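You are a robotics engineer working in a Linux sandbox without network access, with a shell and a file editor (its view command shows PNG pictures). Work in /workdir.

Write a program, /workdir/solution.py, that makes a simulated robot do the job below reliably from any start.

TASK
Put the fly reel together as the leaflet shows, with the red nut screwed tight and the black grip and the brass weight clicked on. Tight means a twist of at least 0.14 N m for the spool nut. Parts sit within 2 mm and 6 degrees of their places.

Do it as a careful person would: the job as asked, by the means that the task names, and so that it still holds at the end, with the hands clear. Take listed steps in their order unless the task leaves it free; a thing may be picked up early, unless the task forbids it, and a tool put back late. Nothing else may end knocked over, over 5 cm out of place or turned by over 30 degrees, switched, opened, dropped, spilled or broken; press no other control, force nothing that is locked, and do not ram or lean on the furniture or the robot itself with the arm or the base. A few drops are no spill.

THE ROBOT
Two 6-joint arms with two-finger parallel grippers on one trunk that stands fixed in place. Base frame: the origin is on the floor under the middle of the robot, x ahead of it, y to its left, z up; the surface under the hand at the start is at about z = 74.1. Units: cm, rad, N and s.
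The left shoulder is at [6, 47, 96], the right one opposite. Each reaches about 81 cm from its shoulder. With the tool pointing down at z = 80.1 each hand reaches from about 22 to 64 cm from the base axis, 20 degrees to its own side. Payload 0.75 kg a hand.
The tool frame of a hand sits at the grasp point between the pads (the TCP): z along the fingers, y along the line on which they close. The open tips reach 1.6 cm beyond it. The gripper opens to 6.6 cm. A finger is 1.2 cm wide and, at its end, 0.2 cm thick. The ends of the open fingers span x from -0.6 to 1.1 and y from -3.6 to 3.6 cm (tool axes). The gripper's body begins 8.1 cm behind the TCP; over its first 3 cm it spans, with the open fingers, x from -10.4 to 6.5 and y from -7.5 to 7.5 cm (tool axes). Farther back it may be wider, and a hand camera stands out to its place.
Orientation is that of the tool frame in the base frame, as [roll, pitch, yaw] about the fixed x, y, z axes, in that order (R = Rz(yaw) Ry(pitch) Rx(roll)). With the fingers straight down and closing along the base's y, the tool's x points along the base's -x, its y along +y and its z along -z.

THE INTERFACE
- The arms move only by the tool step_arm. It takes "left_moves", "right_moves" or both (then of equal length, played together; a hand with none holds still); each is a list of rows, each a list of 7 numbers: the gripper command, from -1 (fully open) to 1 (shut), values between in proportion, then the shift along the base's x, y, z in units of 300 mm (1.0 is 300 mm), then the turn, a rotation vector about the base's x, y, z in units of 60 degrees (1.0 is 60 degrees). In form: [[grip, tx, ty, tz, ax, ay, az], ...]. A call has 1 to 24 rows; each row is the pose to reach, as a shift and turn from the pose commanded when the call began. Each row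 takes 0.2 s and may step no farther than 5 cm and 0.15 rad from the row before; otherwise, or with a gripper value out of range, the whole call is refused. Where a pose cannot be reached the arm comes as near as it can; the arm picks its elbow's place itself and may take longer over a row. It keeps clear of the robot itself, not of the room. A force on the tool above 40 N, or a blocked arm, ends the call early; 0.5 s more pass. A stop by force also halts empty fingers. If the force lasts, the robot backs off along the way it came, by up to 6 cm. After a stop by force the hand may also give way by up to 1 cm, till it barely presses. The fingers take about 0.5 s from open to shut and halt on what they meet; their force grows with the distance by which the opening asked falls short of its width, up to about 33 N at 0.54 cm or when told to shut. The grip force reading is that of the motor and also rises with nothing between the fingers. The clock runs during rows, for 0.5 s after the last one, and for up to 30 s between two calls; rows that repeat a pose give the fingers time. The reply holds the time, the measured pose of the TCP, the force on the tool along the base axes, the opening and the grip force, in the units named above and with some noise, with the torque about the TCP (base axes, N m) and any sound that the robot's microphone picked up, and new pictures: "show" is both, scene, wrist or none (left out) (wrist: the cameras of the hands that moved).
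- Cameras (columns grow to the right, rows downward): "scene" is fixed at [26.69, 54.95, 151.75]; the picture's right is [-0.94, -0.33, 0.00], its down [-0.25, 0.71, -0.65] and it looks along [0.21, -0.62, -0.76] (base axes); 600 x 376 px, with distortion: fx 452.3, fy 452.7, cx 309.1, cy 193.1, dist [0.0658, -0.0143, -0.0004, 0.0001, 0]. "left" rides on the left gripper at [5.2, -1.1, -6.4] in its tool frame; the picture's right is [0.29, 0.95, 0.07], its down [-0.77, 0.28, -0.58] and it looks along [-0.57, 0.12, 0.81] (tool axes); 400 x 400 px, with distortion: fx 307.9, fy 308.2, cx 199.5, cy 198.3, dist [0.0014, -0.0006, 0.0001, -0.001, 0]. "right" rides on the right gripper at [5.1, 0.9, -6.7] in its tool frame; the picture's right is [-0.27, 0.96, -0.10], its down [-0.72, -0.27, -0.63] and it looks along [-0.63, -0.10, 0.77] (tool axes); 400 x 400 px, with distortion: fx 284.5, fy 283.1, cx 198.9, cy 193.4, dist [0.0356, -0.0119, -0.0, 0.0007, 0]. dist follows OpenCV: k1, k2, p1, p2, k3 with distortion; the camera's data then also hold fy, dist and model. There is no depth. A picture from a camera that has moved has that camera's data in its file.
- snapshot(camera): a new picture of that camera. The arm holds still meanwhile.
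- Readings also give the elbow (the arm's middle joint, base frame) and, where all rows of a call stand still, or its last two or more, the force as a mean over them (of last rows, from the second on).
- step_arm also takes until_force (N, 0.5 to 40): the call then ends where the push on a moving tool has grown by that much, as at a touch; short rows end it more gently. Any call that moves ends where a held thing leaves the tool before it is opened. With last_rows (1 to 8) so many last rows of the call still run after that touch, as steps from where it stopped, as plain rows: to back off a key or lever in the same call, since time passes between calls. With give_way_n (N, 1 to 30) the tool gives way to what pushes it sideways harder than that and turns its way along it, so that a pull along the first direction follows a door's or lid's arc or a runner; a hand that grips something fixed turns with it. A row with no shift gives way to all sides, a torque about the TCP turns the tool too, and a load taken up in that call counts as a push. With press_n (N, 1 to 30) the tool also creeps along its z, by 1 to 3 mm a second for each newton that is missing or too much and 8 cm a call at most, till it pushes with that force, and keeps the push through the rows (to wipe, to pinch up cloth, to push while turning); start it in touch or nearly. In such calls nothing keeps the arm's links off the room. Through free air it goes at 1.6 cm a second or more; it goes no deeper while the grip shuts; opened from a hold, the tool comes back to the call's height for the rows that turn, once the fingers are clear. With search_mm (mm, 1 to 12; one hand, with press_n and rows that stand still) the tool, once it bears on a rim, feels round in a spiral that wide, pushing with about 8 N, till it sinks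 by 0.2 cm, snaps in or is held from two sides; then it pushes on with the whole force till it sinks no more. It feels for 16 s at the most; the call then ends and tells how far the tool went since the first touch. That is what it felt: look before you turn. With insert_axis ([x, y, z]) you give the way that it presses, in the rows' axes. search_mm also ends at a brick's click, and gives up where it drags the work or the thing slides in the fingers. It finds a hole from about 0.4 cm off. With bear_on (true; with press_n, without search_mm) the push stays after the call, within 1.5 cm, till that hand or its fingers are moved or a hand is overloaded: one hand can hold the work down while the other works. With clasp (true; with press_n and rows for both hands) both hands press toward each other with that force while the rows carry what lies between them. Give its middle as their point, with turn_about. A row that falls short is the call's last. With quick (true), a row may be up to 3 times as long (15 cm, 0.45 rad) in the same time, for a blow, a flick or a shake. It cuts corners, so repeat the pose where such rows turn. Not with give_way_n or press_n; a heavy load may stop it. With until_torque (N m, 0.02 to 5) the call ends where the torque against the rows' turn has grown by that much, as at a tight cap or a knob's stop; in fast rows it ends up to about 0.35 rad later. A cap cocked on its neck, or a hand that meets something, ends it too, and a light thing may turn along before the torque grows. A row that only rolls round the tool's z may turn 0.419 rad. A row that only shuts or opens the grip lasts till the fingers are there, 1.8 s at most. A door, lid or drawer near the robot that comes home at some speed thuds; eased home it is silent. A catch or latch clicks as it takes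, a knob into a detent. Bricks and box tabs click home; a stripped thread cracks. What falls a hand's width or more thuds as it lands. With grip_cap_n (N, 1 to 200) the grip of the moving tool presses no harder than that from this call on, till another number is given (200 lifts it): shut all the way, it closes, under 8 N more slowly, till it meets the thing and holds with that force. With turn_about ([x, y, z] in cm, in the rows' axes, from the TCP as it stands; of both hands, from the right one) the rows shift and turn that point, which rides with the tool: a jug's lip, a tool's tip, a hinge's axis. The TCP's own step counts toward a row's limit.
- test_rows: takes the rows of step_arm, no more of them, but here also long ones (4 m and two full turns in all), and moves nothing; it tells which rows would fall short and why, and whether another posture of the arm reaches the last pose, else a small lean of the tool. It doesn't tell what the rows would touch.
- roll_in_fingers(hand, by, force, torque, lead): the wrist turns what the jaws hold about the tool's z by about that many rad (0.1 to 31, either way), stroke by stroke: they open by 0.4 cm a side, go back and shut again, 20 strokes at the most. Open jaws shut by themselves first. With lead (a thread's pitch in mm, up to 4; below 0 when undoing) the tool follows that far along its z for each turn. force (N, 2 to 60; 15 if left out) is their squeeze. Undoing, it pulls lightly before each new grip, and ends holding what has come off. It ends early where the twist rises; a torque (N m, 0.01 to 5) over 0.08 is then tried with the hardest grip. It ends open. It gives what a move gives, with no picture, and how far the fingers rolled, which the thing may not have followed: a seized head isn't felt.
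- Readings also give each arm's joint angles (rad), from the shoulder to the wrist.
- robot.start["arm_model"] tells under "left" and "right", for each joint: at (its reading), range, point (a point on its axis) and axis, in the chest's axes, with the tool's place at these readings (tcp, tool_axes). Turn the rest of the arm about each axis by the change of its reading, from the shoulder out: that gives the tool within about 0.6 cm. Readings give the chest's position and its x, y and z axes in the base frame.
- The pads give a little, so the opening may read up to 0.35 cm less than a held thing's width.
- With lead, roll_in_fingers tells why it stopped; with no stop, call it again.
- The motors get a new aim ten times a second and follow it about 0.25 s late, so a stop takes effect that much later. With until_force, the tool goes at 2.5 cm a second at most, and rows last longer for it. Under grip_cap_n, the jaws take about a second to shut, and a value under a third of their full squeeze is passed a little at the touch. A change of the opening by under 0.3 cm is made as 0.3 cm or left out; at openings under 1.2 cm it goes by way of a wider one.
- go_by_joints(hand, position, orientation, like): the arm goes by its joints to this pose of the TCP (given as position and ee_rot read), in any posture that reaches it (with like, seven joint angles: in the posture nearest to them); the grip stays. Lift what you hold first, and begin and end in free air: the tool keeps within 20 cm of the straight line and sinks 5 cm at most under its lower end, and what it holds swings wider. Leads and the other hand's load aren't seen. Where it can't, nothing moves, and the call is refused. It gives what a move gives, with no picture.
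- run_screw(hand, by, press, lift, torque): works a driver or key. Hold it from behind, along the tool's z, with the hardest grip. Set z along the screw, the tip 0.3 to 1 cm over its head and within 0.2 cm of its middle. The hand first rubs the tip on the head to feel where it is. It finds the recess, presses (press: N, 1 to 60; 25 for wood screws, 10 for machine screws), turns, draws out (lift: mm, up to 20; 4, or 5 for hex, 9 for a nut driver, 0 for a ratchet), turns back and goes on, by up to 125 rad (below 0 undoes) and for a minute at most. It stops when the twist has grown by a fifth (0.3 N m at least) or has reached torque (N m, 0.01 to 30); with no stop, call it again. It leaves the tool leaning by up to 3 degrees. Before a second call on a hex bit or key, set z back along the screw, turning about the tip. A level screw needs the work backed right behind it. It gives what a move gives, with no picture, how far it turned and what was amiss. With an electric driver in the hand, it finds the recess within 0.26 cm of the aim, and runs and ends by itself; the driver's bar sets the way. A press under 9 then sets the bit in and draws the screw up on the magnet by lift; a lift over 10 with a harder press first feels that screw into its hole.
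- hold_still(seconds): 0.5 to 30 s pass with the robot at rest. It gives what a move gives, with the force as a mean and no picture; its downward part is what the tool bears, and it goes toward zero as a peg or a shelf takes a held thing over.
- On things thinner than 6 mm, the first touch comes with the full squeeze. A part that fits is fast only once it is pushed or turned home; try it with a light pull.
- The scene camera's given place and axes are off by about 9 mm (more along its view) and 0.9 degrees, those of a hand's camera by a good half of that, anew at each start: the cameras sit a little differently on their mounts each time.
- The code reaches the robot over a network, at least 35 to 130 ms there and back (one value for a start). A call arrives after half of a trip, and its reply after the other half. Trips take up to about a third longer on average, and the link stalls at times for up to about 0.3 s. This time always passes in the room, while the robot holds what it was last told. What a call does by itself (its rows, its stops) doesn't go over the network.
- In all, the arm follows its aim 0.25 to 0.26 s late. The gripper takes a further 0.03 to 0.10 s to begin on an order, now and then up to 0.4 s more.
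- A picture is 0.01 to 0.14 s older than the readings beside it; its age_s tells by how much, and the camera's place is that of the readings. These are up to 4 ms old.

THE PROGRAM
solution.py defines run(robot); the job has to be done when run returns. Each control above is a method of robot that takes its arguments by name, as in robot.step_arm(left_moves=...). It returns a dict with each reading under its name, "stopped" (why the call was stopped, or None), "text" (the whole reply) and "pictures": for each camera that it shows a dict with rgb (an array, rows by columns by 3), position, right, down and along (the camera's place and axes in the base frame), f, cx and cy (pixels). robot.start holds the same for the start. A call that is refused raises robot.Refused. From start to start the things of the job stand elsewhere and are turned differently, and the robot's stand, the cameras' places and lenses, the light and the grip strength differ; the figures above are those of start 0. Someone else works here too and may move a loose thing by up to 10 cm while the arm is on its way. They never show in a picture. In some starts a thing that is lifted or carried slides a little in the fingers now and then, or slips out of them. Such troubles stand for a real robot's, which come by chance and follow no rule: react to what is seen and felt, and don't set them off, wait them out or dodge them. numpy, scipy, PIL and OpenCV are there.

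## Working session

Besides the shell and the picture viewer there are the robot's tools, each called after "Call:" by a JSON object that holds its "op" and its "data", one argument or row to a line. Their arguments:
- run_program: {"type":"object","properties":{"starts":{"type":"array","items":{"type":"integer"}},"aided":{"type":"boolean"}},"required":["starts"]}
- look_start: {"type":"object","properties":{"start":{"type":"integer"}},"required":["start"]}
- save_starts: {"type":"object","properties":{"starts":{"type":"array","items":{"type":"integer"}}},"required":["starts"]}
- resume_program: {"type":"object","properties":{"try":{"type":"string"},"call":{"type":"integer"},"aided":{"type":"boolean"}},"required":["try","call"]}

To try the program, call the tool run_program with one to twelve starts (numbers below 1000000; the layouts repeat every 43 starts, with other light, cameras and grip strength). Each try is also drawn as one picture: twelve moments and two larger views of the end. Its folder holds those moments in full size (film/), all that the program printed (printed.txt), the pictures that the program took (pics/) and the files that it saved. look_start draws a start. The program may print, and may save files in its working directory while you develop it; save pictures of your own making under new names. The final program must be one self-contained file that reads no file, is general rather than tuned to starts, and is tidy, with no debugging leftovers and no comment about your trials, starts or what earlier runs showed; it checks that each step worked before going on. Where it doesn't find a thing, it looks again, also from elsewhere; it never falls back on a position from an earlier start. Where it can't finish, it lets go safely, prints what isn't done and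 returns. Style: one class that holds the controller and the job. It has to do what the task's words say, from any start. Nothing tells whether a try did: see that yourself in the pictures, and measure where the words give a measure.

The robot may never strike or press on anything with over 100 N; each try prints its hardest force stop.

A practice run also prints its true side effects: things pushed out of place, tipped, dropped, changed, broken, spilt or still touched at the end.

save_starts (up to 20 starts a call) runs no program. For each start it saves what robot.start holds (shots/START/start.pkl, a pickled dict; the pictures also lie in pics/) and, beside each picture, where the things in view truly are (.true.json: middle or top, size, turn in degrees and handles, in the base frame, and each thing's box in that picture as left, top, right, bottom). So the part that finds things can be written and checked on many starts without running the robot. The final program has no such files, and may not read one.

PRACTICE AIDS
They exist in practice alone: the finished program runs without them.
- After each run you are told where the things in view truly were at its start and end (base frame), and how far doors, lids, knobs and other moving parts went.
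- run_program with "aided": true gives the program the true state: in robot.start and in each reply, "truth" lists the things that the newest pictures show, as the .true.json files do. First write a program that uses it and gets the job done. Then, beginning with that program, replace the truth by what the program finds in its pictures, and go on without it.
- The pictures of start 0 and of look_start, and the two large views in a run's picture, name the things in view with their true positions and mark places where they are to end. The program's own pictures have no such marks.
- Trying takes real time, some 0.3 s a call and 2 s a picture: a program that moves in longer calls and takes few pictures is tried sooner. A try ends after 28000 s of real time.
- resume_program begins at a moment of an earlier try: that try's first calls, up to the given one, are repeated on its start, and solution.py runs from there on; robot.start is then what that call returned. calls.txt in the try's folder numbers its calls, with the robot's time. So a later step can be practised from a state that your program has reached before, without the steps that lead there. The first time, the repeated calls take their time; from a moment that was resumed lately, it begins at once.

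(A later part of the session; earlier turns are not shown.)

```bash
cd /workdir && cat mk.sh && wc -l src/*.py dev/*.py && cat src/00_head.py src/05_shapes.py src/10_geometry.py
```

```text
cat src/*.py "$@" dev/log.py > solution.py; python -c "import solution"
    24 src/00_head.py
    82 src/05_shapes.py
   204 src/10_geometry.py
   304 src/20_vision.py
   161 src/30_motion.py
   305 src/40_seeing.py
   309 src/50_handling.py
   153 src/60_job.py
    29 dev/a2.py
    22 dev/a3.py
    21 dev/a4.py
    27 dev/a5.py
    12 dev/a6.py
    69 dev/a7.py
    12 dev/a8.py
    41 dev/a9.py
    43 dev/b1.py
    10 dev/b2.py
    10 dev/c1.py
    18 dev/c10.py
    11 dev/c2.py
    20 dev/c3.py
    17 dev/c4.py
     5 dev/c5.py
    19 dev/c6.py
     5 dev/c7.py
     8 dev/c8.py
     6 dev/c9.py
    13 dev/d1.py
    12 dev/d2.py
    13 dev/d3.py
    11 dev/d4.py
    28 dev/d5.py
    47 dev/dims.py
    23 dev/e2.py
    31 dev/e3.py
    16 dev/e4.py
    40 dev/e5.py
    30 dev/e6.py
    37 dev/e6h.py
    19 dev/e7.py
    25 dev/e8.py
    18 dev/e9.py
    42 dev/fing.py
    57 dev/g.py
     8 dev/g0.py
   112 dev/k.py
    48 dev/log.py
    56 dev/m.py
    17 dev/mont.py
     7 dev/n1.py
    11 dev/n2.py
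    11 dev/p1.py
    19 dev/p2.py
    10 dev/res.py
     8 dev/show.py
     8 dev/show2.py
    15 dev/sub.py
    53 dev/vis0.py
  2792 total
"""Puts a fly reel together with two arms, guided by the cameras on their hands (cm, rad, N)."""

import itertools

import cv2
import numpy as np
from numpy.linalg import inv, norm
from scipy.optimize import least_squares
from scipy.spatial.transform import Rotation

HANDS = ("left", "right")
DROOP = np.array([0, -1.4, 6.3, 0, 0, 0]) / 1000            # steady lag of each joint
FRICTION = np.array([2.8, 7.5, 8, 3.6, 4.5, 3.4]) / 1000    # lag against the way it last moved
STIFFNESS = np.array([43, 265, 227, 10.4, 37, 10.4]) * 100  # N cm per rad
WIDE = 6.6    # full opening of the jaws
SLOPE = 0.47  # lean of the leaflet
TIPS = 1.67   # the fingertips along the tool's z
SEEN = 0.36   # the least agreement of an outline with a picture that counts as seeing a thing
TIGHT = 0.215  # N m read at the wrist: the twist asked for, and the wrist's own friction on top
TRUNK_FRONT, TRUNK_TOP = 16.5, 84.5
ERROR_SIZES = np.r_[0.022, 0.014, 0.016, 0.045, 0.025, 0.04,  # joint zeros; then sag, base tilt, camera shift and turn
                    [0.007] * 6, [0.01] * 2, [0.04] * 3, [0.008] * 3]


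# ---------------------------------------------------------------- the things, each from its foot

def lathed(*profile, bore, marks=(), through=True, **more):
    """A round part from its (radius, height) profile and the circles that show on its ends."""
    (foot, _), (head, height) = profile[0], profile[-1]
    rings = [(0, 0, radius, 0) for radius in (foot, bore, *marks)]
    rings += [(0, 0, radius, height) for radius in ((head, bore, *marks) if through else (head,))]
    solid = [(0, 0, 0, min(low[0], high[0]), low[1], high[1]) for low, high in zip(profile, profile[1:])]
    return dict(rings=rings, flanks=[(0, 0, *profile)], solid=solid, radius=max(profile)[0], height=height,
                bore=bore, through=through, **more)


def discs(circle, radius, z, hours):
    return [(circle * np.cos(hour * np.pi / 6), circle * np.sin(hour * np.pi / 6), radius, z) for hour in hours]


def rectangle(x, y, z):
    corners = [(x[0], y[0], z), (x[1], y[0], z), (x[1], y[1], z), (x[0], y[1], z)]
    return list(zip(corners, corners[1:] + corners[:1]))


# Edges: rings (x, y, radius, z), flanks (x, y, profile) and lines. Bodies: solid tubes
# (x, y, inner radius, outer radius, foot, top) and boxes (corner, corner). The fingers take
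# a part at the height `hold`, where they read `width`.
SHAPES = {
    "frame": dict(
        rings=discs(3.7, 0.585, 0.4, range(12)) + [(0, 0, 5.3, 2), (0, 0, 5.08, 2), (0, 0, 5.3, 0.2)],
        flanks=[(0, 0, (0.39, 1), (0.39, 4.85)), (0, 0, (0.27, 5.1), (0.27, 5.7))],
        lines=rectangle((-3.15, 3.15), (6.56, 6.79), 1.79) + rectangle((-0.85, 0.85), (5.3, 6.5), 1.62)[1::2],
        solid=[(0, 0, 5.08, 5.3, 0.2, 2), (0, 0, 0, 5.3, 0.2, 0.4), (0, 0, 0, 0.385, 0, 5), (0, 0, 0, 0.265, 5, 5.8)],
        boxes=[((-3.15, 5.3, 0), (3.15, 6.8, 1.8))], radius=5.3, height=5.8, hold=3.9, width=0.72),
    "spool": dict(
        rings=discs(3.1, 0.53, 2.3, (1, 2, 3, 4, 5, 7, 8, 9, 10, 11)) + [
            (0, 0, 4.7, 2.3), (0, 0, 4.7, 0), (0, 0, 1.6, 3.45), (0, 0, 0.5, 3.45),
            (3.6, 0, 0.72, 2.3), (-3.6, 0, 0.73, 2.3)],
        flanks=[(3.6, 0, (0.29, 2.3), (0.29, 4.1)), (-3.6, 0, (0.24, 2.3), (0.24, 3.05)),
                (0, 0, (1.6, 2.3), (1.6, 3.45))],
        solid=[(0, 0, 0, 4.7, 2.05, 2.3), (0, 0, 0, 4.7, 0, 0.25), (0, 0, 0, 4.1, 0, 2.3), (0, 0, 0, 1.6, 2.3, 3.45),
               (3.6, 0, 0, 0.29, 2.3, 4.2), (-3.6, 0, 0, 0.24, 2.3, 3.1)],
        radius=4.7, height=4.2, hold=2.9, width=2.98),
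    "washer": lathed((2.3, 0), (2.3, 0.4), bore=0.42, hold=0.15, width=4.35),
    "gear": lathed((1.82, 0), (1.82, 0.5), bore=0.5, hold=0.18, width=3.5, toothed=True),
    "nut": lathed((1.31, 0), (1.31, 1.23), (1.06, 1.38), bore=0.3, through=False, hold=0.85, width=2.55),
    "bearing": lathed((0.895, 0), (0.895, 1.2), bore=0.5, marks=(0.6, 0.74), hold=0.65, width=1.63),
    "weight": lathed((0.68, 0), (0.66, 1.2), bore=0.26, through=False, hold=0.7, width=1.25),
    "grip": lathed((0.74, 0), (0.74, 1.86), (0.9, 2.3), (0.83, 2.68), bore=0.3, through=False, hold=1.95, width=1.62),
    "rest": dict(lines=rectangle((-9.5, 9.5), (-3, 3), 0.6), radius=3, height=1.5,
                 boxes=[((-9.5, -3, 0), (9.5, 3, 0.6)), ((-9.5, -0.9, 0), (9.5, 0.9, 1.5))]),
    "mat": dict(lines=rectangle((-13, 13), (-27, 27), 0), boxes=[((-99, -99, -9), (99, 99, 0))]),
    "trunk": dict(boxes=[((-30, -60, 0), (TRUNK_FRONT, 60, TRUNK_TOP))]),
}
TRUNK_GUARD = dict(boxes=[((-30, -60, 0), (17.9, 60, 85.3))])  # where the robot won't let its hands go

# The parts in the leaflet's order, each with its peg: what bears the peg, the peg's x there,
# the height of its tip, and that of the part's foot when it is home.
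PEGS = {"washer": ("frame", 0, 5.8, 0.4), "gear": ("frame", 0, 5.8, 0.8), "bearing": ("frame", 0, 5.8, 1.3),
        "spool": ("frame", 0, 5.8, 1.35), "nut": ("spool", 0, 4.45, 3.7), "grip": ("spool", 3.6, 4.2, 2.4),
        "weight": ("spool", -3.6, 3.1, 2.4)}
# How far above its home a part is when it has slid down its peg as far as the fingers take it without force.
SLID = {"washer": 0.25, "gear": 0.25, "bearing": 3.8, "spool": 0.15, "nut": 0.6, "grip": 0.4, "weight": 0.15}
CLICK_ON = ("grip", "weight")
PUSH_FITS = ("bearing", *CLICK_ON)

# Bounds on a part's colour, as log(red / green) and log(green / blue).
GREY, BRASS = ((-0.22, -0.25), (0.25, 0.3)), ((-0.1, 0.25), (0.5, 3))
TINTS = {"frame": ((-3, -0.1), (-0.15, 1)), "spool": ((-0.2, -0.2), (0.45, 0.5)), "washer": ((0, 0.1), (0.65, 1.2)),
         "gear": ((-0.1, -0.1), (0.5, 3)), "nut": ((0.55, -1), (4, 2)), "bearing": GREY, "weight": BRASS, "grip": GREY}

# The hand in the tool's axes; a finger's y counts outward from its pad.
FINGER_EDGES = [((-0.09, 0.02, 1.67), (0.58, 0.02, 1.67)), ((-0.28, 0.04, 1.48), (-1.9, 0.5, -3)),
                ((0.8, 0.25, 1.56), (1.32, 1.38, -1))]
FINGER_FACETS = [((0.08, 0.26, -0.2), (-0.95, 0.54, -3)), ((0.13, 0.26, -0.2), (0.32, 0.61, -2)),
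                 ((0.68, 0.39, 1), (1.18, 0.89, -2))]
FINGER_CORNERS = [(-0.3, -0.06, 1.76), (0.86, -0.06, 1.76), (0.86, 0.3, 1.76), (1.45, 1.5, -1), (1.45, -0.06, -1),
                  (-2.5, 0.4, -4.3), (2.7, 0, -4), (2.7, 2.8, -4), (-2, 2.8, -4)]
FINGER_BALLS = [(0, 0.1, 1.5, 0.2), (0.57, 0.1, 1.5, 0.2), (-0.15, 0.27, 0.9, 0.35), (0.6, 0.27, 0.9, 0.35),
                (-0.35, 0.45, 0, 0.52), (0.65, 0.45, 0, 0.52), (-0.55, 0.7, -1.2, 0.75), (0.7, 0.7, -1.2, 0.75),
                (-0.9, 1.1, -3, 1.15), (1.1, 1.1, -3, 1.15), (-1.2, 1.3, -5.3, 1.6), (1.9, 1.3, -5.3, 1.6)]
HAND_BALLS = [(0, -5.8, -9.3, 2.1), (0, 5.8, -9.3, 2.1), (0, -2, -11, 3.8), (0, 2, -11, 3.8), (0, 0, -16, 3.5),
              (0, 0, -21, 4.5), (-9.3, 0, -12.3, 3), (-5.5, 0, -12.5, 2.5)]


# ---------------------------------------------------------------- poses and arm kinematics

def spin(vector):
    return Rotation.from_rotvec(np.asarray(vector, float)).as_matrix()


def spin_of(matrix):
    return Rotation.from_matrix(matrix).as_rotvec()


def about(axis, angle):
    """Rotation matrices about a coordinate axis, for one angle or an array of them."""
    angle = np.asarray(angle, float)
    i, j = (axis + 1) % 3, (axis + 2) % 3
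    out = np.zeros(angle.shape + (3, 3))
    out[..., axis, axis] = 1
    out[..., i, i] = out[..., j, j] = np.cos(angle)
    out[..., j, i] = np.sin(angle)
    out[..., i, j] = -np.sin(angle)
    return out


def pose(turn, place=(0, 0, 0)):
    turn, place = np.asarray(turn, float), np.asarray(place, float)
    out = np.zeros(np.broadcast_shapes(turn.shape[:-2], place.shape[:-1]) + (4, 4))
    out[..., :3, :3], out[..., :3, 3], out[..., 3, 3] = turn, place, 1
    return out


def shift(x=0.0, y=0.0, z=0.0):
    return pose(np.eye(3), (x, y, z))


def nudge(six):
    return pose(cv2.Rodrigues(np.array(six[3:], float))[0], six[:3])


def carry(at, points):
    return np.asarray(points, float) @ np.swapaxes(at[..., :3, :3], -1, -2) + at[..., None, :3, 3]


def point(at, x=0.0, y=0.0, z=0.0):
    return (at @ np.array([x, y, z, 1.0]))[..., :3]


def wrap(angle):
    return (angle + np.pi) % (2 * np.pi) - np.pi


def heading(vector):
    return np.arctan2(vector[..., 1], vector[..., 0])


def hand_turn(yaw, lean):
    """The tool's axes with level jaws; a positive lean puts the fingers ahead and the camera low."""
    return about(2, yaw) @ about(1, np.pi - np.asarray(lean, float))


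def grid(*axes):
    return np.stack(np.meshgrid(*axes, indexing="ij"), -1).reshape(-1, len(axes)).astype(float)


def spread(reach, step):
    return np.linspace(-reach, reach, 2 * int(np.ceil(reach / step)) + 1)


def best_of(scored):
    return max(scored, key=lambda entry: entry[0], default=(-np.inf, None))


def middle(shape, place):
    return point(place, z=shape.get("height", 0) / 2)


def half_height(shape, upright):
    """How high a resting part's middle lies, given the vertical share of its axis."""
    return shape["height"] / 2 if abs(upright) > 0.7 else shape["width"] / 2


def underside(shape, place):
    return middle(shape, place) - (0, 0, half_height(shape, place[2, 2]))


def lying(place):
    return abs(place[2, 2]) < 0.7


def turned(place, turn, centre):
    """A pose after a rotation about a point in the room."""
    return pose(turn, centre) @ shift(*-centre) @ place


def aligned(place, axis, towards, centre):
    """A pose after the small rotation about a point that brings an axis into another direction."""
    return turned(place, spin(np.cross(axis, towards)), centre)


def beyond(value, limit):
    return np.maximum(value - limit, 0)


def read_arm(start, hand):
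    """Shoulder and link sizes from the robot's own description of the arm."""
    model = start["arm_model"][hand]
    joints = np.array(model["point"])
    upper = joints[3] - joints[1]
    ahead = np.cross(model["axis"][1], (0, 0, 1))
    return {"shoulder": joints[1] + start["chest position"], "upper": norm(upper),
            "crook": np.arctan2(upper @ ahead, upper[2]) - model["at"][1],
            "fore": norm(joints[5] - joints[3]), "hand": norm(model["tcp"] - joints[5]),
            "range": np.array(model["range"])[[0, 1, 3, 4, 5, 6]]}


def tool_pose(arm, q):
    q = np.moveaxis(np.asarray(q, float), -1, 0)
    waist = about(2, q[0])
    fore = waist @ about(1, q[1] + q[2])
    tool = fore @ about(2, q[3]) @ about(1, q[4]) @ about(2, q[5])
    upper = waist @ about(1, q[1] + arm["crook"])
    reach = arm["upper"] * upper[..., 2] + arm["fore"] * fore[..., 2] + arm["hand"] * tool[..., 2]
    return pose(tool, arm["shoulder"] + reach)


def joint_angles(arm, tool):
    """Joint angles for tool poses, with the elbow up and the wrist bent down; NaN beyond reach."""
    wrist = tool[..., :3, 3] - arm["hand"] * tool[..., :3, 2] - arm["shoulder"]
    upper, fore, span = arm["upper"], arm["fore"], norm(wrist, axis=-1)
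    with np.errstate(invalid="ignore"):
        elbow = np.arccos((span ** 2 - upper ** 2 - fore ** 2) / (2 * upper * fore))
    rise = np.arctan2(fore * np.sin(elbow), upper + fore * np.cos(elbow))
    q = [heading(wrist), np.arccos(wrist[..., 2] / span) - rise - arm["crook"], elbow + arm["crook"]]
    rest = np.swapaxes(about(2, q[0]) @ about(1, q[1] + q[2]), -1, -2) @ tool[..., :3, :3]
    q += [heading(rest[..., 2]), np.arccos(np.clip(rest[..., 2, 2], -1, 1)),
          np.arctan2(rest[..., 2, 1], -rest[..., 2, 0])]
    return np.stack(q, -1)


def leeway(arm, q):
    """How far the joints are from their ends, from a stretched elbow and from a straight wrist."""
    low = np.maximum(arm["range"][:, 0], (-9, -9, arm["crook"] + 0.3, -9, 0.2, -9))
    room = np.minimum(q - low, arm["range"][:, 1] - q) - (0.1, 0.03, 0, 0.1, 0, 0.08)
    return np.nan_to_num(room.min(-1), nan=-1.0)


def levers(arm, q):
    """The share of the hand's weight that each joint bears, on a scale of about one."""
    q = np.moveaxis(np.asarray(q, float), -1, 0)
    slope = q[1] + q[2]
    ahead = np.sin(slope) * np.cos(q[4]) + np.cos(slope) * np.cos(q[3]) * np.sin(q[4])
    elbow = arm["fore"] * np.sin(slope) + 0.5 * arm["hand"] * ahead
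    shoulder = elbow + arm["upper"] * np.sin(q[1] + arm["crook"])
    roll = -np.sin(slope) * np.sin(q[3]) * np.sin(q[4])
    bend = np.cos(slope) * np.sin(q[4]) + np.sin(slope) * np.cos(q[3]) * np.cos(q[4])
    return np.stack([0 * roll, shoulder / 50, elbow / 30, roll, bend, 0 * roll], -1)


def misreading(arm, q, errors):
    """True minus read joint angles: zero errors, a give under the arm's weight and a tilt of its base."""
    tilt = nudge((*arm["shoulder"], *errors[12:14], 0)) @ shift(*-arm["shoulder"])
    return wrap(joint_angles(arm, tilt @ tool_pose(arm, q + errors[:6] + errors[6:12] * levers(arm, q))) - q)


def trailing(arm, q, way):
    """Read minus commanded joint angles after a move that ended in the given directions."""
    load = levers(arm, q)[..., 1:2] * (0, 1, 0, 0, 0, 0)
    return DROOP + 0.0267 * load - way * (FRICTION + 0.0138 * load)


def yielding(arm, q):
    """How far each joint's aim has to lie beyond it for each newton that the tool pushes down."""
    sink = tool_pose(arm, q)[2, 3] - tool_pose(arm, q + 1e-4 * np.eye(6))[:, 2, 3]
    return sink / 1e-4 / STIFFNESS


def read_tool(reply, hand):
    return pose(Rotation.from_euler("xyz", reply[hand + "_ee_rot"]).as_matrix(), reply[hand + "_position"])


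def between(start, end, count):
    """Evenly spaced poses after the start, up to and with the end."""
    share = np.arange(1, count + 1)[:, None] / count
    turn = spin(share * spin_of(end[:3, :3] @ start[:3, :3].T)) @ start[:3, :3]
    return pose(turn, start[:3, 3] + share * (end - start)[:3, 3])


def steps_for(start, end, stride, swing=0.11):
    return int(max(norm((end - start)[:3, 3]) / stride, norm(spin_of(end[:3, :3] @ start[:3, :3].T)) / swing)) + 1


def distance_to(shape, points):
    """Signed distance of points, given in a thing's own axes, from its body."""
    gaps = [np.maximum(low - points, points - high) for low, high in np.array(shape.get("boxes", ()))]
    for x, y, inner, outer, foot, top in shape.get("solid", ()):
        polar = np.stack([norm(points[..., :2] - (x, y), axis=-1), points[..., 2]], -1)
        gaps.append(np.maximum((inner or -outer, foot) - polar, polar - (outer, top)))
    return np.min([norm(np.maximum(gap, 0), axis=-1) + np.minimum(gap.max(-1), 0) for gap in gaps], axis=0)


PINCH = shift(0.28, 0, 1.3)  # where the fingertips hold a part, in the tool's axes
PARKED = {"left": pose(hand_turn(0, 0), (38, 40, 102)), "right": pose(hand_turn(0, 0), (38, -40, 102))}
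CELL = 0.125
AREA = np.dstack(np.meshgrid(np.arange(14, 74, CELL), np.arange(-54, 50, CELL)))
```

```bash
cd /workdir && cat src/20_vision.py
```

```text
# ---------------------------------------------------------------- outlines in pictures

def project(view, points):
    """Pixels of points given in the camera's axes."""
    depth = np.maximum(points[..., 2], 0.3)
    x, y = np.clip(points[..., 0] / depth, -1.3, 1.3), np.clip(points[..., 1] / depth, -1.3, 1.3)
    k1, k2, p1, p2, k3 = view["dist"]
    r = x * x + y * y
    gain = 1 + r * (k1 + r * (k2 + r * k3))
    return np.stack([view["f"] * (x * gain + 2 * p1 * x * y + p2 * (r + 2 * x * x)) + view["cx"],
                     view["fy"] * (y * gain + p1 * (r + 2 * y * y) + 2 * p2 * x * y) + view["cy"]], -1)


def sight_lines(view, pixels):
    lens = np.array([[view["f"], 0, view["cx"]], [0, view["fy"], view["cy"]], [0, 0, 1.0]])
    flat = cv2.undistortPoints(np.asarray(pixels, float).reshape(-1, 1, 2), lens, np.array(view["dist"], float))
    return np.c_[flat[:, 0], np.ones(len(flat))]


def at_pixels(image, pixels):
    return image[tuple((pixels[..., 1 - i] + 0.5).astype(int).clip(0, image.shape[i] - 1) for i in (0, 1))]


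def edge_field(image, blur, floor):
    """Edge direction as a doubled angle, with a strength that levels off at one and is low for soft shading."""
    fine, coarse = (cv2.GaussianBlur(image, (0, 0), size * blur) for size in (1, 2.5))
    slope, shading = (cv2.Sobel(smooth, -1, 1, 0) + 1j * cv2.Sobel(smooth, -1, 0, 1) for smooth in (fine, coarse))
    field = (slope ** 2).sum(2) + 1e-6
    sharp = ((slope - shading) * slope.conj()).real.sum(2).clip(0) / np.abs(field) ** 0.5 * 20 / (coarse.mean(2) + 60)
    return (field / np.abs(field) * sharp ** 2 / (sharp ** 2 + floor ** 2)).astype(np.complex64)


def prepared(rgb):
    """What the work on edges needs of a picture."""
    image = cv2.GaussianBlur(rgb.astype(np.float32), (0, 0), 0.6)
    grain = np.median(norm(np.diff(image, axis=0), axis=2)) + 0.1
    return dict(image=image, field=edge_field(image, 1.2, 1.3), grain=grain)


def suited(views, shape, place):
    """For a toothed part, the views made so coarse that its rim shows as a smooth one."""
    def coarse(view):
        size = np.rint(np.multiply(view["clear"].shape[::-1], min(norm(point(view["camera"] - place)) / 34, 1)))
        scale, size = size[0] / view["clear"].shape[1], tuple(size.astype(int).tolist())
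        rgb, clear = (cv2.resize(view[key].astype(np.float32), size, interpolation=cv2.INTER_AREA)
                      for key in ("rgb", "clear"))
        view = dict(view, **prepared(rgb), clear=clear > 0.99, f=view["f"] * scale, fy=view["fy"] * scale,
                    cx=(view["cx"] + 0.5) * scale - 0.5, cy=(view["cy"] + 0.5) * scale - 0.5)
        return dict(view, field=view["field"] * view["clear"])

    return [coarse(view) for view in views] if shape.get("toothed") else views


def blocked(points, eye, tubes):
    """Whether the line from each point to the eye passes through one of the tubes."""
    out = np.zeros(len(points), bool)
    way = eye - points
    climb = np.where(np.abs(way[:, 2]) < 1e-6, 1e-6, way[:, 2])
    for x, y, inner, outer, foot, top in tubes:
        ends = np.sort([(foot + 0.02 - points[:, 2]) / climb, (top - 0.02 - points[:, 2]) / climb], axis=0)
        first, last = np.clip(ends, 0, 1)
        start = points[:, :2] - (x, y)
        closest = -(start * way[:, :2]).sum(1) / ((way[:, :2] ** 2).sum(1) + 1e-9)
        near, *far = (norm(start + way[:, :2] * t[:, None], axis=1)
                      for t in (np.clip(closest, first, last), first, last))
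        out |= (last > first) & (near < outer - 0.01) & (np.maximum(*far) > inner + 0.01)
    return out


def outline(shape, eye, step):
    """Points and tangents of the edges that show from the eye, all in the part's own axes."""
    points, tangents, lines = [], [], list(shape.get("lines", ()))

    def ring(x, y, radius, z, slopes=None):
        axes = about(2, np.linspace(0, 2 * np.pi, max(10, int(2 * np.pi * radius / step)), endpoint=False))
        if slopes:
            ahead = axes[..., 0] @ (eye - (x, y, z)) - radius
            below, above = (rise * ahead - run * (eye[2] - z) for run, rise in slopes)
            axes = axes[below * above < 0]
        points.append((x, y, z) + radius * axes[..., 0])
        tangents.append(axes[..., 1])

    for x, y, radius, z in shape.get("rings", ()):
        ring(x, y, radius, z)
    for x, y, *profile in shape.get("flanks", ()):
        away, slopes = eye[:2] - (x, y), np.diff(profile, axis=0).tolist()
        for i, (run, rise) in enumerate(slopes):
            radius, z = profile[i]
            if i:
                ring(x, y, radius, z, slopes[i - 1:i + 1])
            grazing = (radius + run / rise * (eye[2] - z)) / (norm(away) + 1e-6)
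            for angle in heading(away) + np.arccos([grazing] * 2) * (-1, 1) if abs(grazing) < 1 else ():
                lines.append([(x + r * np.cos(angle), y + r * np.sin(angle), z) for r, z in profile[i:i + 2]])
    for start, end in np.array(lines, float):
        count = int(norm(np.cross(end - start, eye - start)) / norm(eye - start) / step) + 1
        points.append(start + np.outer(np.arange(count) + 0.5, end - start) / count)
        tangents.append(np.tile((end - start) / norm(end - start), (count, 1)))
    points, tangents = np.vstack(points), np.vstack(tangents)
    shown = ~blocked(points, eye, shape.get("solid", ()))
    return points[shown], tangents[shown]


def trace(view, shape, place, spacing=2.5):
    """The outline of a thing in a view: its points in the room, pixels, normals, and the share in sight."""
    eye, seen = point(view["camera"]), inv(view["camera"]) @ place
    own, tangents = outline(shape, point(inv(seen)), spacing * norm(point(seen)) / view["f"])
    points, pixels = carry(place, own), project(view, carry(seen, own))
    along = project(view, carry(seen, own + 0.01 * tangents)) - pixels
    normals = along[:, ::-1] * (1, -1) / (norm(along, axis=1)[:, None] + 1e-9)
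    clear = at_pixels(view["clear"], pixels)
    for other, spot in view["around"]:
        if other is not shape and clear.any() and norm(point(spot - place)) < 20:
            clear &= ~blocked(carry(inv(spot), points), point(inv(spot), *eye), other["solid"])
    return points[clear], pixels[clear], normals[clear], clear.sum() / max(len(clear), 1)


def agreement(view, pixels, normals):
    """How well the picture's edges run along an outline, from 0 for not at all to 1."""
    return (at_pixels(view["field"], pixels) @ (normals @ (1, -1j)) ** 2).real / (len(normals) + 2)


def nearest_edges(view, pixels, normals, reach):
    """For each pixel the best colour edge across it, and how distinct that is, from 0 to 1."""
    steps = np.arange(-reach - 3.5, reach + 3.51, 0.5)
    spots = (pixels[:, None] + normals[:, None] * steps[:, None]).astype(np.float32)
    along = (normals[:, None, ::-1] * (1, -1)).astype(np.float32)
    colours = sum(cv2.remap(view["image"], spots + side * along, None, cv2.INTER_CUBIC,
                            borderMode=cv2.BORDER_REPLICATE) for side in (-1, 0, 1)) / 3
    slope = (norm(colours[:, 7:-5] - colours[:, 5:-7], axis=2) - norm(colours[:, 12:] - colours[:, :-12], axis=2) / 7).clip(0)
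    before, peak, after = slope[:, :-2], slope[:, 1:-1], slope[:, 2:]
    distinct = (peak >= np.maximum(before, after)) * peak ** 2 / (peak ** 2 + (2.3 * view["grain"]) ** 2)
    merit = distinct * peak ** 0.4 / (1 + (steps[7:-7] / reach) ** 2)
    best = (np.arange(len(pixels)), merit.argmax(1))
    bend = np.minimum(before[best] - 2 * peak[best] + after[best], -1e-6)
    offset = steps[7:-7][best[1]] + 0.25 * (before[best] - after[best]) / bend
    return pixels + normals * offset[:, None], distinct[best]


def refine(shape, place, views, doubt, axes=np.eye(3), reaches=(5, 3, 2, 1.5)):
    """Fit a pose to the edges in the views; doubt is its spread along and about the given axes."""
    moved, prior = np.zeros(6), np.diag(1 / np.square(doubt))
    pivot = pose(axes, middle(shape, place))
    for reach in reaches:
        matches, trust = [], []
        for view in views:
            points, pixels, normals, _ = trace(view, shape, pivot @ nudge(moved) @ inv(pivot) @ place)
            if len(points):
                edges, distinct = nearest_edges(view, pixels, normals, reach)
                matches.append((view, carry(inv(pivot @ nudge(moved)), points), edges, normals))
                trust += list(0.3 * distinct ** 2)
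        for _ in range(4 if matches else 0):
            trials = pivot @ np.array([nudge(moved + step) for step in 1e-4 * np.eye(7, 6)])
            misses = np.hstack([((project(view, carry(inv(view["camera"]) @ trials, points)) - edges) * normals).sum(-1)
                                for view, points, edges, normals in matches])
            slopes = (misses[:6] - misses[6]) / 1e-4
            weighted = trust * slopes / (1 + (misses[6] / (0.35 * reach)) ** 2)
            moved -= np.linalg.solve(weighted @ slopes.T + prior, weighted @ misses[6] + prior @ moved)
    return pivot @ nudge(moved) @ inv(pivot) @ place


def slide(shape, place, views, offsets=np.zeros((1, 3))):
    """The best agreement of a thing's outline with the views over some shifts, and the pose that has it."""
    total, shares = np.zeros(len(offsets)), 0.02
    for view in views:
        points, pixels, normals, share = trace(view, shape, place)
        few = slice(None, None, len(points) // max(160, 30000 // len(offsets)) + 1)
        moves = project(view, carry(inv(view["camera"]), points[few] + 0.01 * np.eye(3)[:, None])) - pixels[few]
        total += share * agreement(view, pixels[few] + np.tensordot(100 * offsets, moves, 1), normals[few])
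        shares += share
    return total.max() / shares, shift(*offsets[total.argmax()]) @ place


def match(shape, place, views, reach, depth, tilt=0.02, turn=False):
    """Seek a thing up to `reach` aside and `depth` higher or lower, if asked in any turn; gives agreement and pose."""
    views = suited(views, shape, place)
    rays = [point(view["camera"]) - middle(shape, place) for view in views]
    step, ray = 0.006 * norm(rays, axis=1).min(), np.mean(rays, axis=0)
    offsets = grid(spread(reach, step), spread(reach, step), spread(depth, 0.4)) @ [(1, 0, 0), (0, 1, 0), ray / ray[2]]
    doubt = (0.5, 0.5, depth + 0.008, tilt, tilt, 0.2)
    twins = 2 if lying(place) else 12 if turn and "through" not in shape else 0
    yaws = np.arange(0, 2 * np.pi / twins, 0.131) if twins else [0]
    rough = [slide(shape, start, views, offsets) for start in turned(place, about(2, yaws), middle(shape, place))]
    rough.sort(key=lambda fit: -fit[0])
    place = best_of(slide(shape, refine(shape, start, views, doubt), views) for _, start in rough[:2])[1]
    if lying(place):
        alike = [refine(shape, turned(place, about(2, np.pi), middle(shape, place)), views, doubt)]
    else:
        alike = [place @ pose(about(2, 2 * np.pi * i / twins)) for i in range(1, twins)]
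    place = max([place, *alike], key=lambda twin: evidence(shape, twin, views))
    return slide(shape, refine(shape, place, views, doubt, reaches=(3, 2, 1.5)), views)


def evidence(shape, place, views):
    """How much more of a thing's outline the views show than chance would."""
    traces = [(view, *trace(view, shape, place)[1:]) for view in views]
    return sum(share * (agreement(view, pixels, normals) - 0.2) for view, pixels, normals, share in traces)


def tint(place, radius, views):
    """The colour along a circle, as log(red / green) and log(green / blue)."""
    circle = carry(place, about(2, np.arange(12) * np.pi / 6) @ (radius, 0, 0))
    pixels = [at_pixels(view["image"], project(view, carry(inv(view["camera"]), circle))) for view in views]
    return np.median(-np.diff(np.log(np.vstack(pixels) + 8), axis=1), axis=0)


def off_colour(name, place, views):
    colour = tint(place @ shift(z=0.55 * SHAPES[name]["height"]), 0.5 * SHAPES[name]["radius"], views)
    return norm(colour - np.clip(colour, *TINTS[name]))


def attitudes(shape, foot):
    """The poses in which a part can rest on a point, each with its rarity: upright, on its head, on its side."""
    tall = shape["height"] > 2 * shape["radius"]
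    poses = [(0.1 * tall, shift(*foot))]
    if not shape.get("through", True):
        poses.append((0.3, shift(*foot) @ pose(about(0, np.pi), (0, 0, shape["height"]))))
    if shape["radius"] < 1.5:
        profile = shape["flanks"][0][2:]
        (thin, _), (thick, at) = profile[0], max(profile)
        axis = about(1, np.pi / 2 - (thick - thin) / max(at, 1))
        poses.append((0.1 - 0.1 * tall, shift(*foot) @ pose(axis, (-shape["height"] / 2, 0, thin))))
    return poses


def print_marks(views):
    """Points in the room for small marks that two views both show."""
    finder, found, points = cv2.SIFT_create(500), [], [np.zeros((0, 3))]
    for view in views:
        marks, looks = finder.detectAndCompute(np.ascontiguousarray(view["rgb"][..., 1]), view["clear"].astype(np.uint8))
        if len(marks) > 5:
            rays = sight_lines(view, [mark.pt for mark in marks]) @ view["camera"][:3, :3].T
            found.append((point(view["camera"]), rays / norm(rays, axis=1)[:, None], looks))
    for (eye, rays, looks), (other_eye, other_rays, other_looks) in itertools.combinations(found, 2):
        pairs = [(one.queryIdx, one.trainIdx) for one, two in cv2.BFMatcher().knnMatch(looks, other_looks, k=2)
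                 if one.distance < 0.7 * two.distance]
        if pairs:
            ray, other = (side[list(index)] for side, index in zip((rays, other_rays), zip(*pairs)))
            across = np.cross(ray, other)
            sine = norm(across, axis=1) + 1e-9
            length = (np.cross(other_eye - eye, other) * across).sum(1) / sine ** 2
            good = (sine > 0.12) & (length > 5) & (np.abs(across @ (other_eye - eye)) < 0.4 * sine)
            points.append((eye + length[:, None] * ray)[good])
    return np.vstack(points)


def top_view(views, z):
    """Colours and edges of the level plane at a height, and where it shows, as maps of the cells of AREA."""
    spots = np.dstack([AREA, np.full(AREA.shape[:2], z)]).astype(np.float32)
    colours, field, total = 0.02, 0, 1e-4
    for view in views:
        eye, local = point(view["camera"]), carry(inv(view["camera"]), spots).astype(np.float32)
        pixels = project(view, local).astype(np.float32)
        shown = at_pixels(view["clear"], pixels) & (local[..., 2] > 5)
        shown &= AREA[..., 0] + (eye[0] - AREA[..., 0]) * (TRUNK_TOP - z) / (eye[2] - z) > TRUNK_FRONT
        weight = cv2.erode(shown.astype(np.float32), np.ones((7, 7))) * ((eye[2] - z) / norm(local, axis=-1)) ** 4
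        image = cv2.remap(view["image"], pixels, None, cv2.INTER_LINEAR)
        colours += weight[..., None] * image
        field += weight * edge_field(image, 1.0, 1.8)
        total += weight
    return colours / total[..., None], field / (total + 0.03), total > 0.01


def echo(field, points, tangents, blur):
    """For each cell of a map, how well its edges run along a flat outline that is set down there."""
    cells = np.rint(points[:, :2] / CELL).astype(int)
    size = np.abs(cells).max()
    stamp = np.zeros((2 * size + 1,) * 2, complex)
    np.add.at(stamp, tuple(cells.T[::-1] + size), -(tangents[:, 0] + 1j * tangents[:, 1]) ** 2 / len(cells))
    total = sum(cv2.filter2D(part(field).astype(np.float32), -1, part(stamp).astype(np.float32),
                             borderType=cv2.BORDER_CONSTANT) for part in (np.real, np.imag))
    return cv2.GaussianBlur(total, (0, 0), blur / CELL)


def peaks(scores, count):
    """The highest local maxima of a map, as (score, x and y)."""
    tops = scores >= cv2.dilate(scores, np.ones((17, 17)))
    return [(scores[tops][i], AREA[tops][i]) for i in np.argsort(-scores[tops])[:count]]



def greenest(views, z):
    """Where the green frame stands on a level, by its colour alone."""
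    red, green, blue = np.moveaxis(top_view(views, z + 0.8)[0], -1, 0)
    share = np.clip((green - np.maximum(red, (red + blue) / 2)) / (green + 10) - 0.15, 0, 0.15) * (blue > 0.8 * red)
    return shift(*peaks(cv2.GaussianBlur(share, (0, 0), 3 / CELL), 1)[0][1], z)


def likeness(name, colours, field, shown):
    """For each cell of a top view, how much it looks like the middle of a part."""
    radius, circle = SHAPES[name]["radius"], about(2, np.arange(100) * np.pi / 50)
    colour = -np.diff(np.log(cv2.GaussianBlur(colours, (0, 0), 0.35 * radius / CELL) + 8), axis=2)
    scores = echo(field, radius * circle[..., 0], circle[..., 1], 0.12)
    if name == "grip":
        dark = cv2.morphologyEx(np.log(colours.mean(2) + 8), cv2.MORPH_BLACKHAT, np.ones((25, 25)))
        dark = cv2.morphologyEx(dark.clip(0, 1), cv2.MORPH_TOPHAT, np.ones((25, 25)))
        dark *= cv2.erode(shown.astype(np.uint8), np.ones((9, 9)), borderValue=0)
        scores = 0.5 * scores + cv2.GaussianBlur(dark, (0, 0), 0.5 / CELL)
    return scores - norm(colour - np.clip(colour, *TINTS[name]), axis=2)


def pins_told_apart(place, views):
    """The spool's pose with the yellower pin, the brass one, on its -x side."""
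    return max(place, place @ pose(about(2, np.pi)), key=lambda twin: tint(twin @ shift(-3.6, 0, 2.3), 0.5, views)[1])
```

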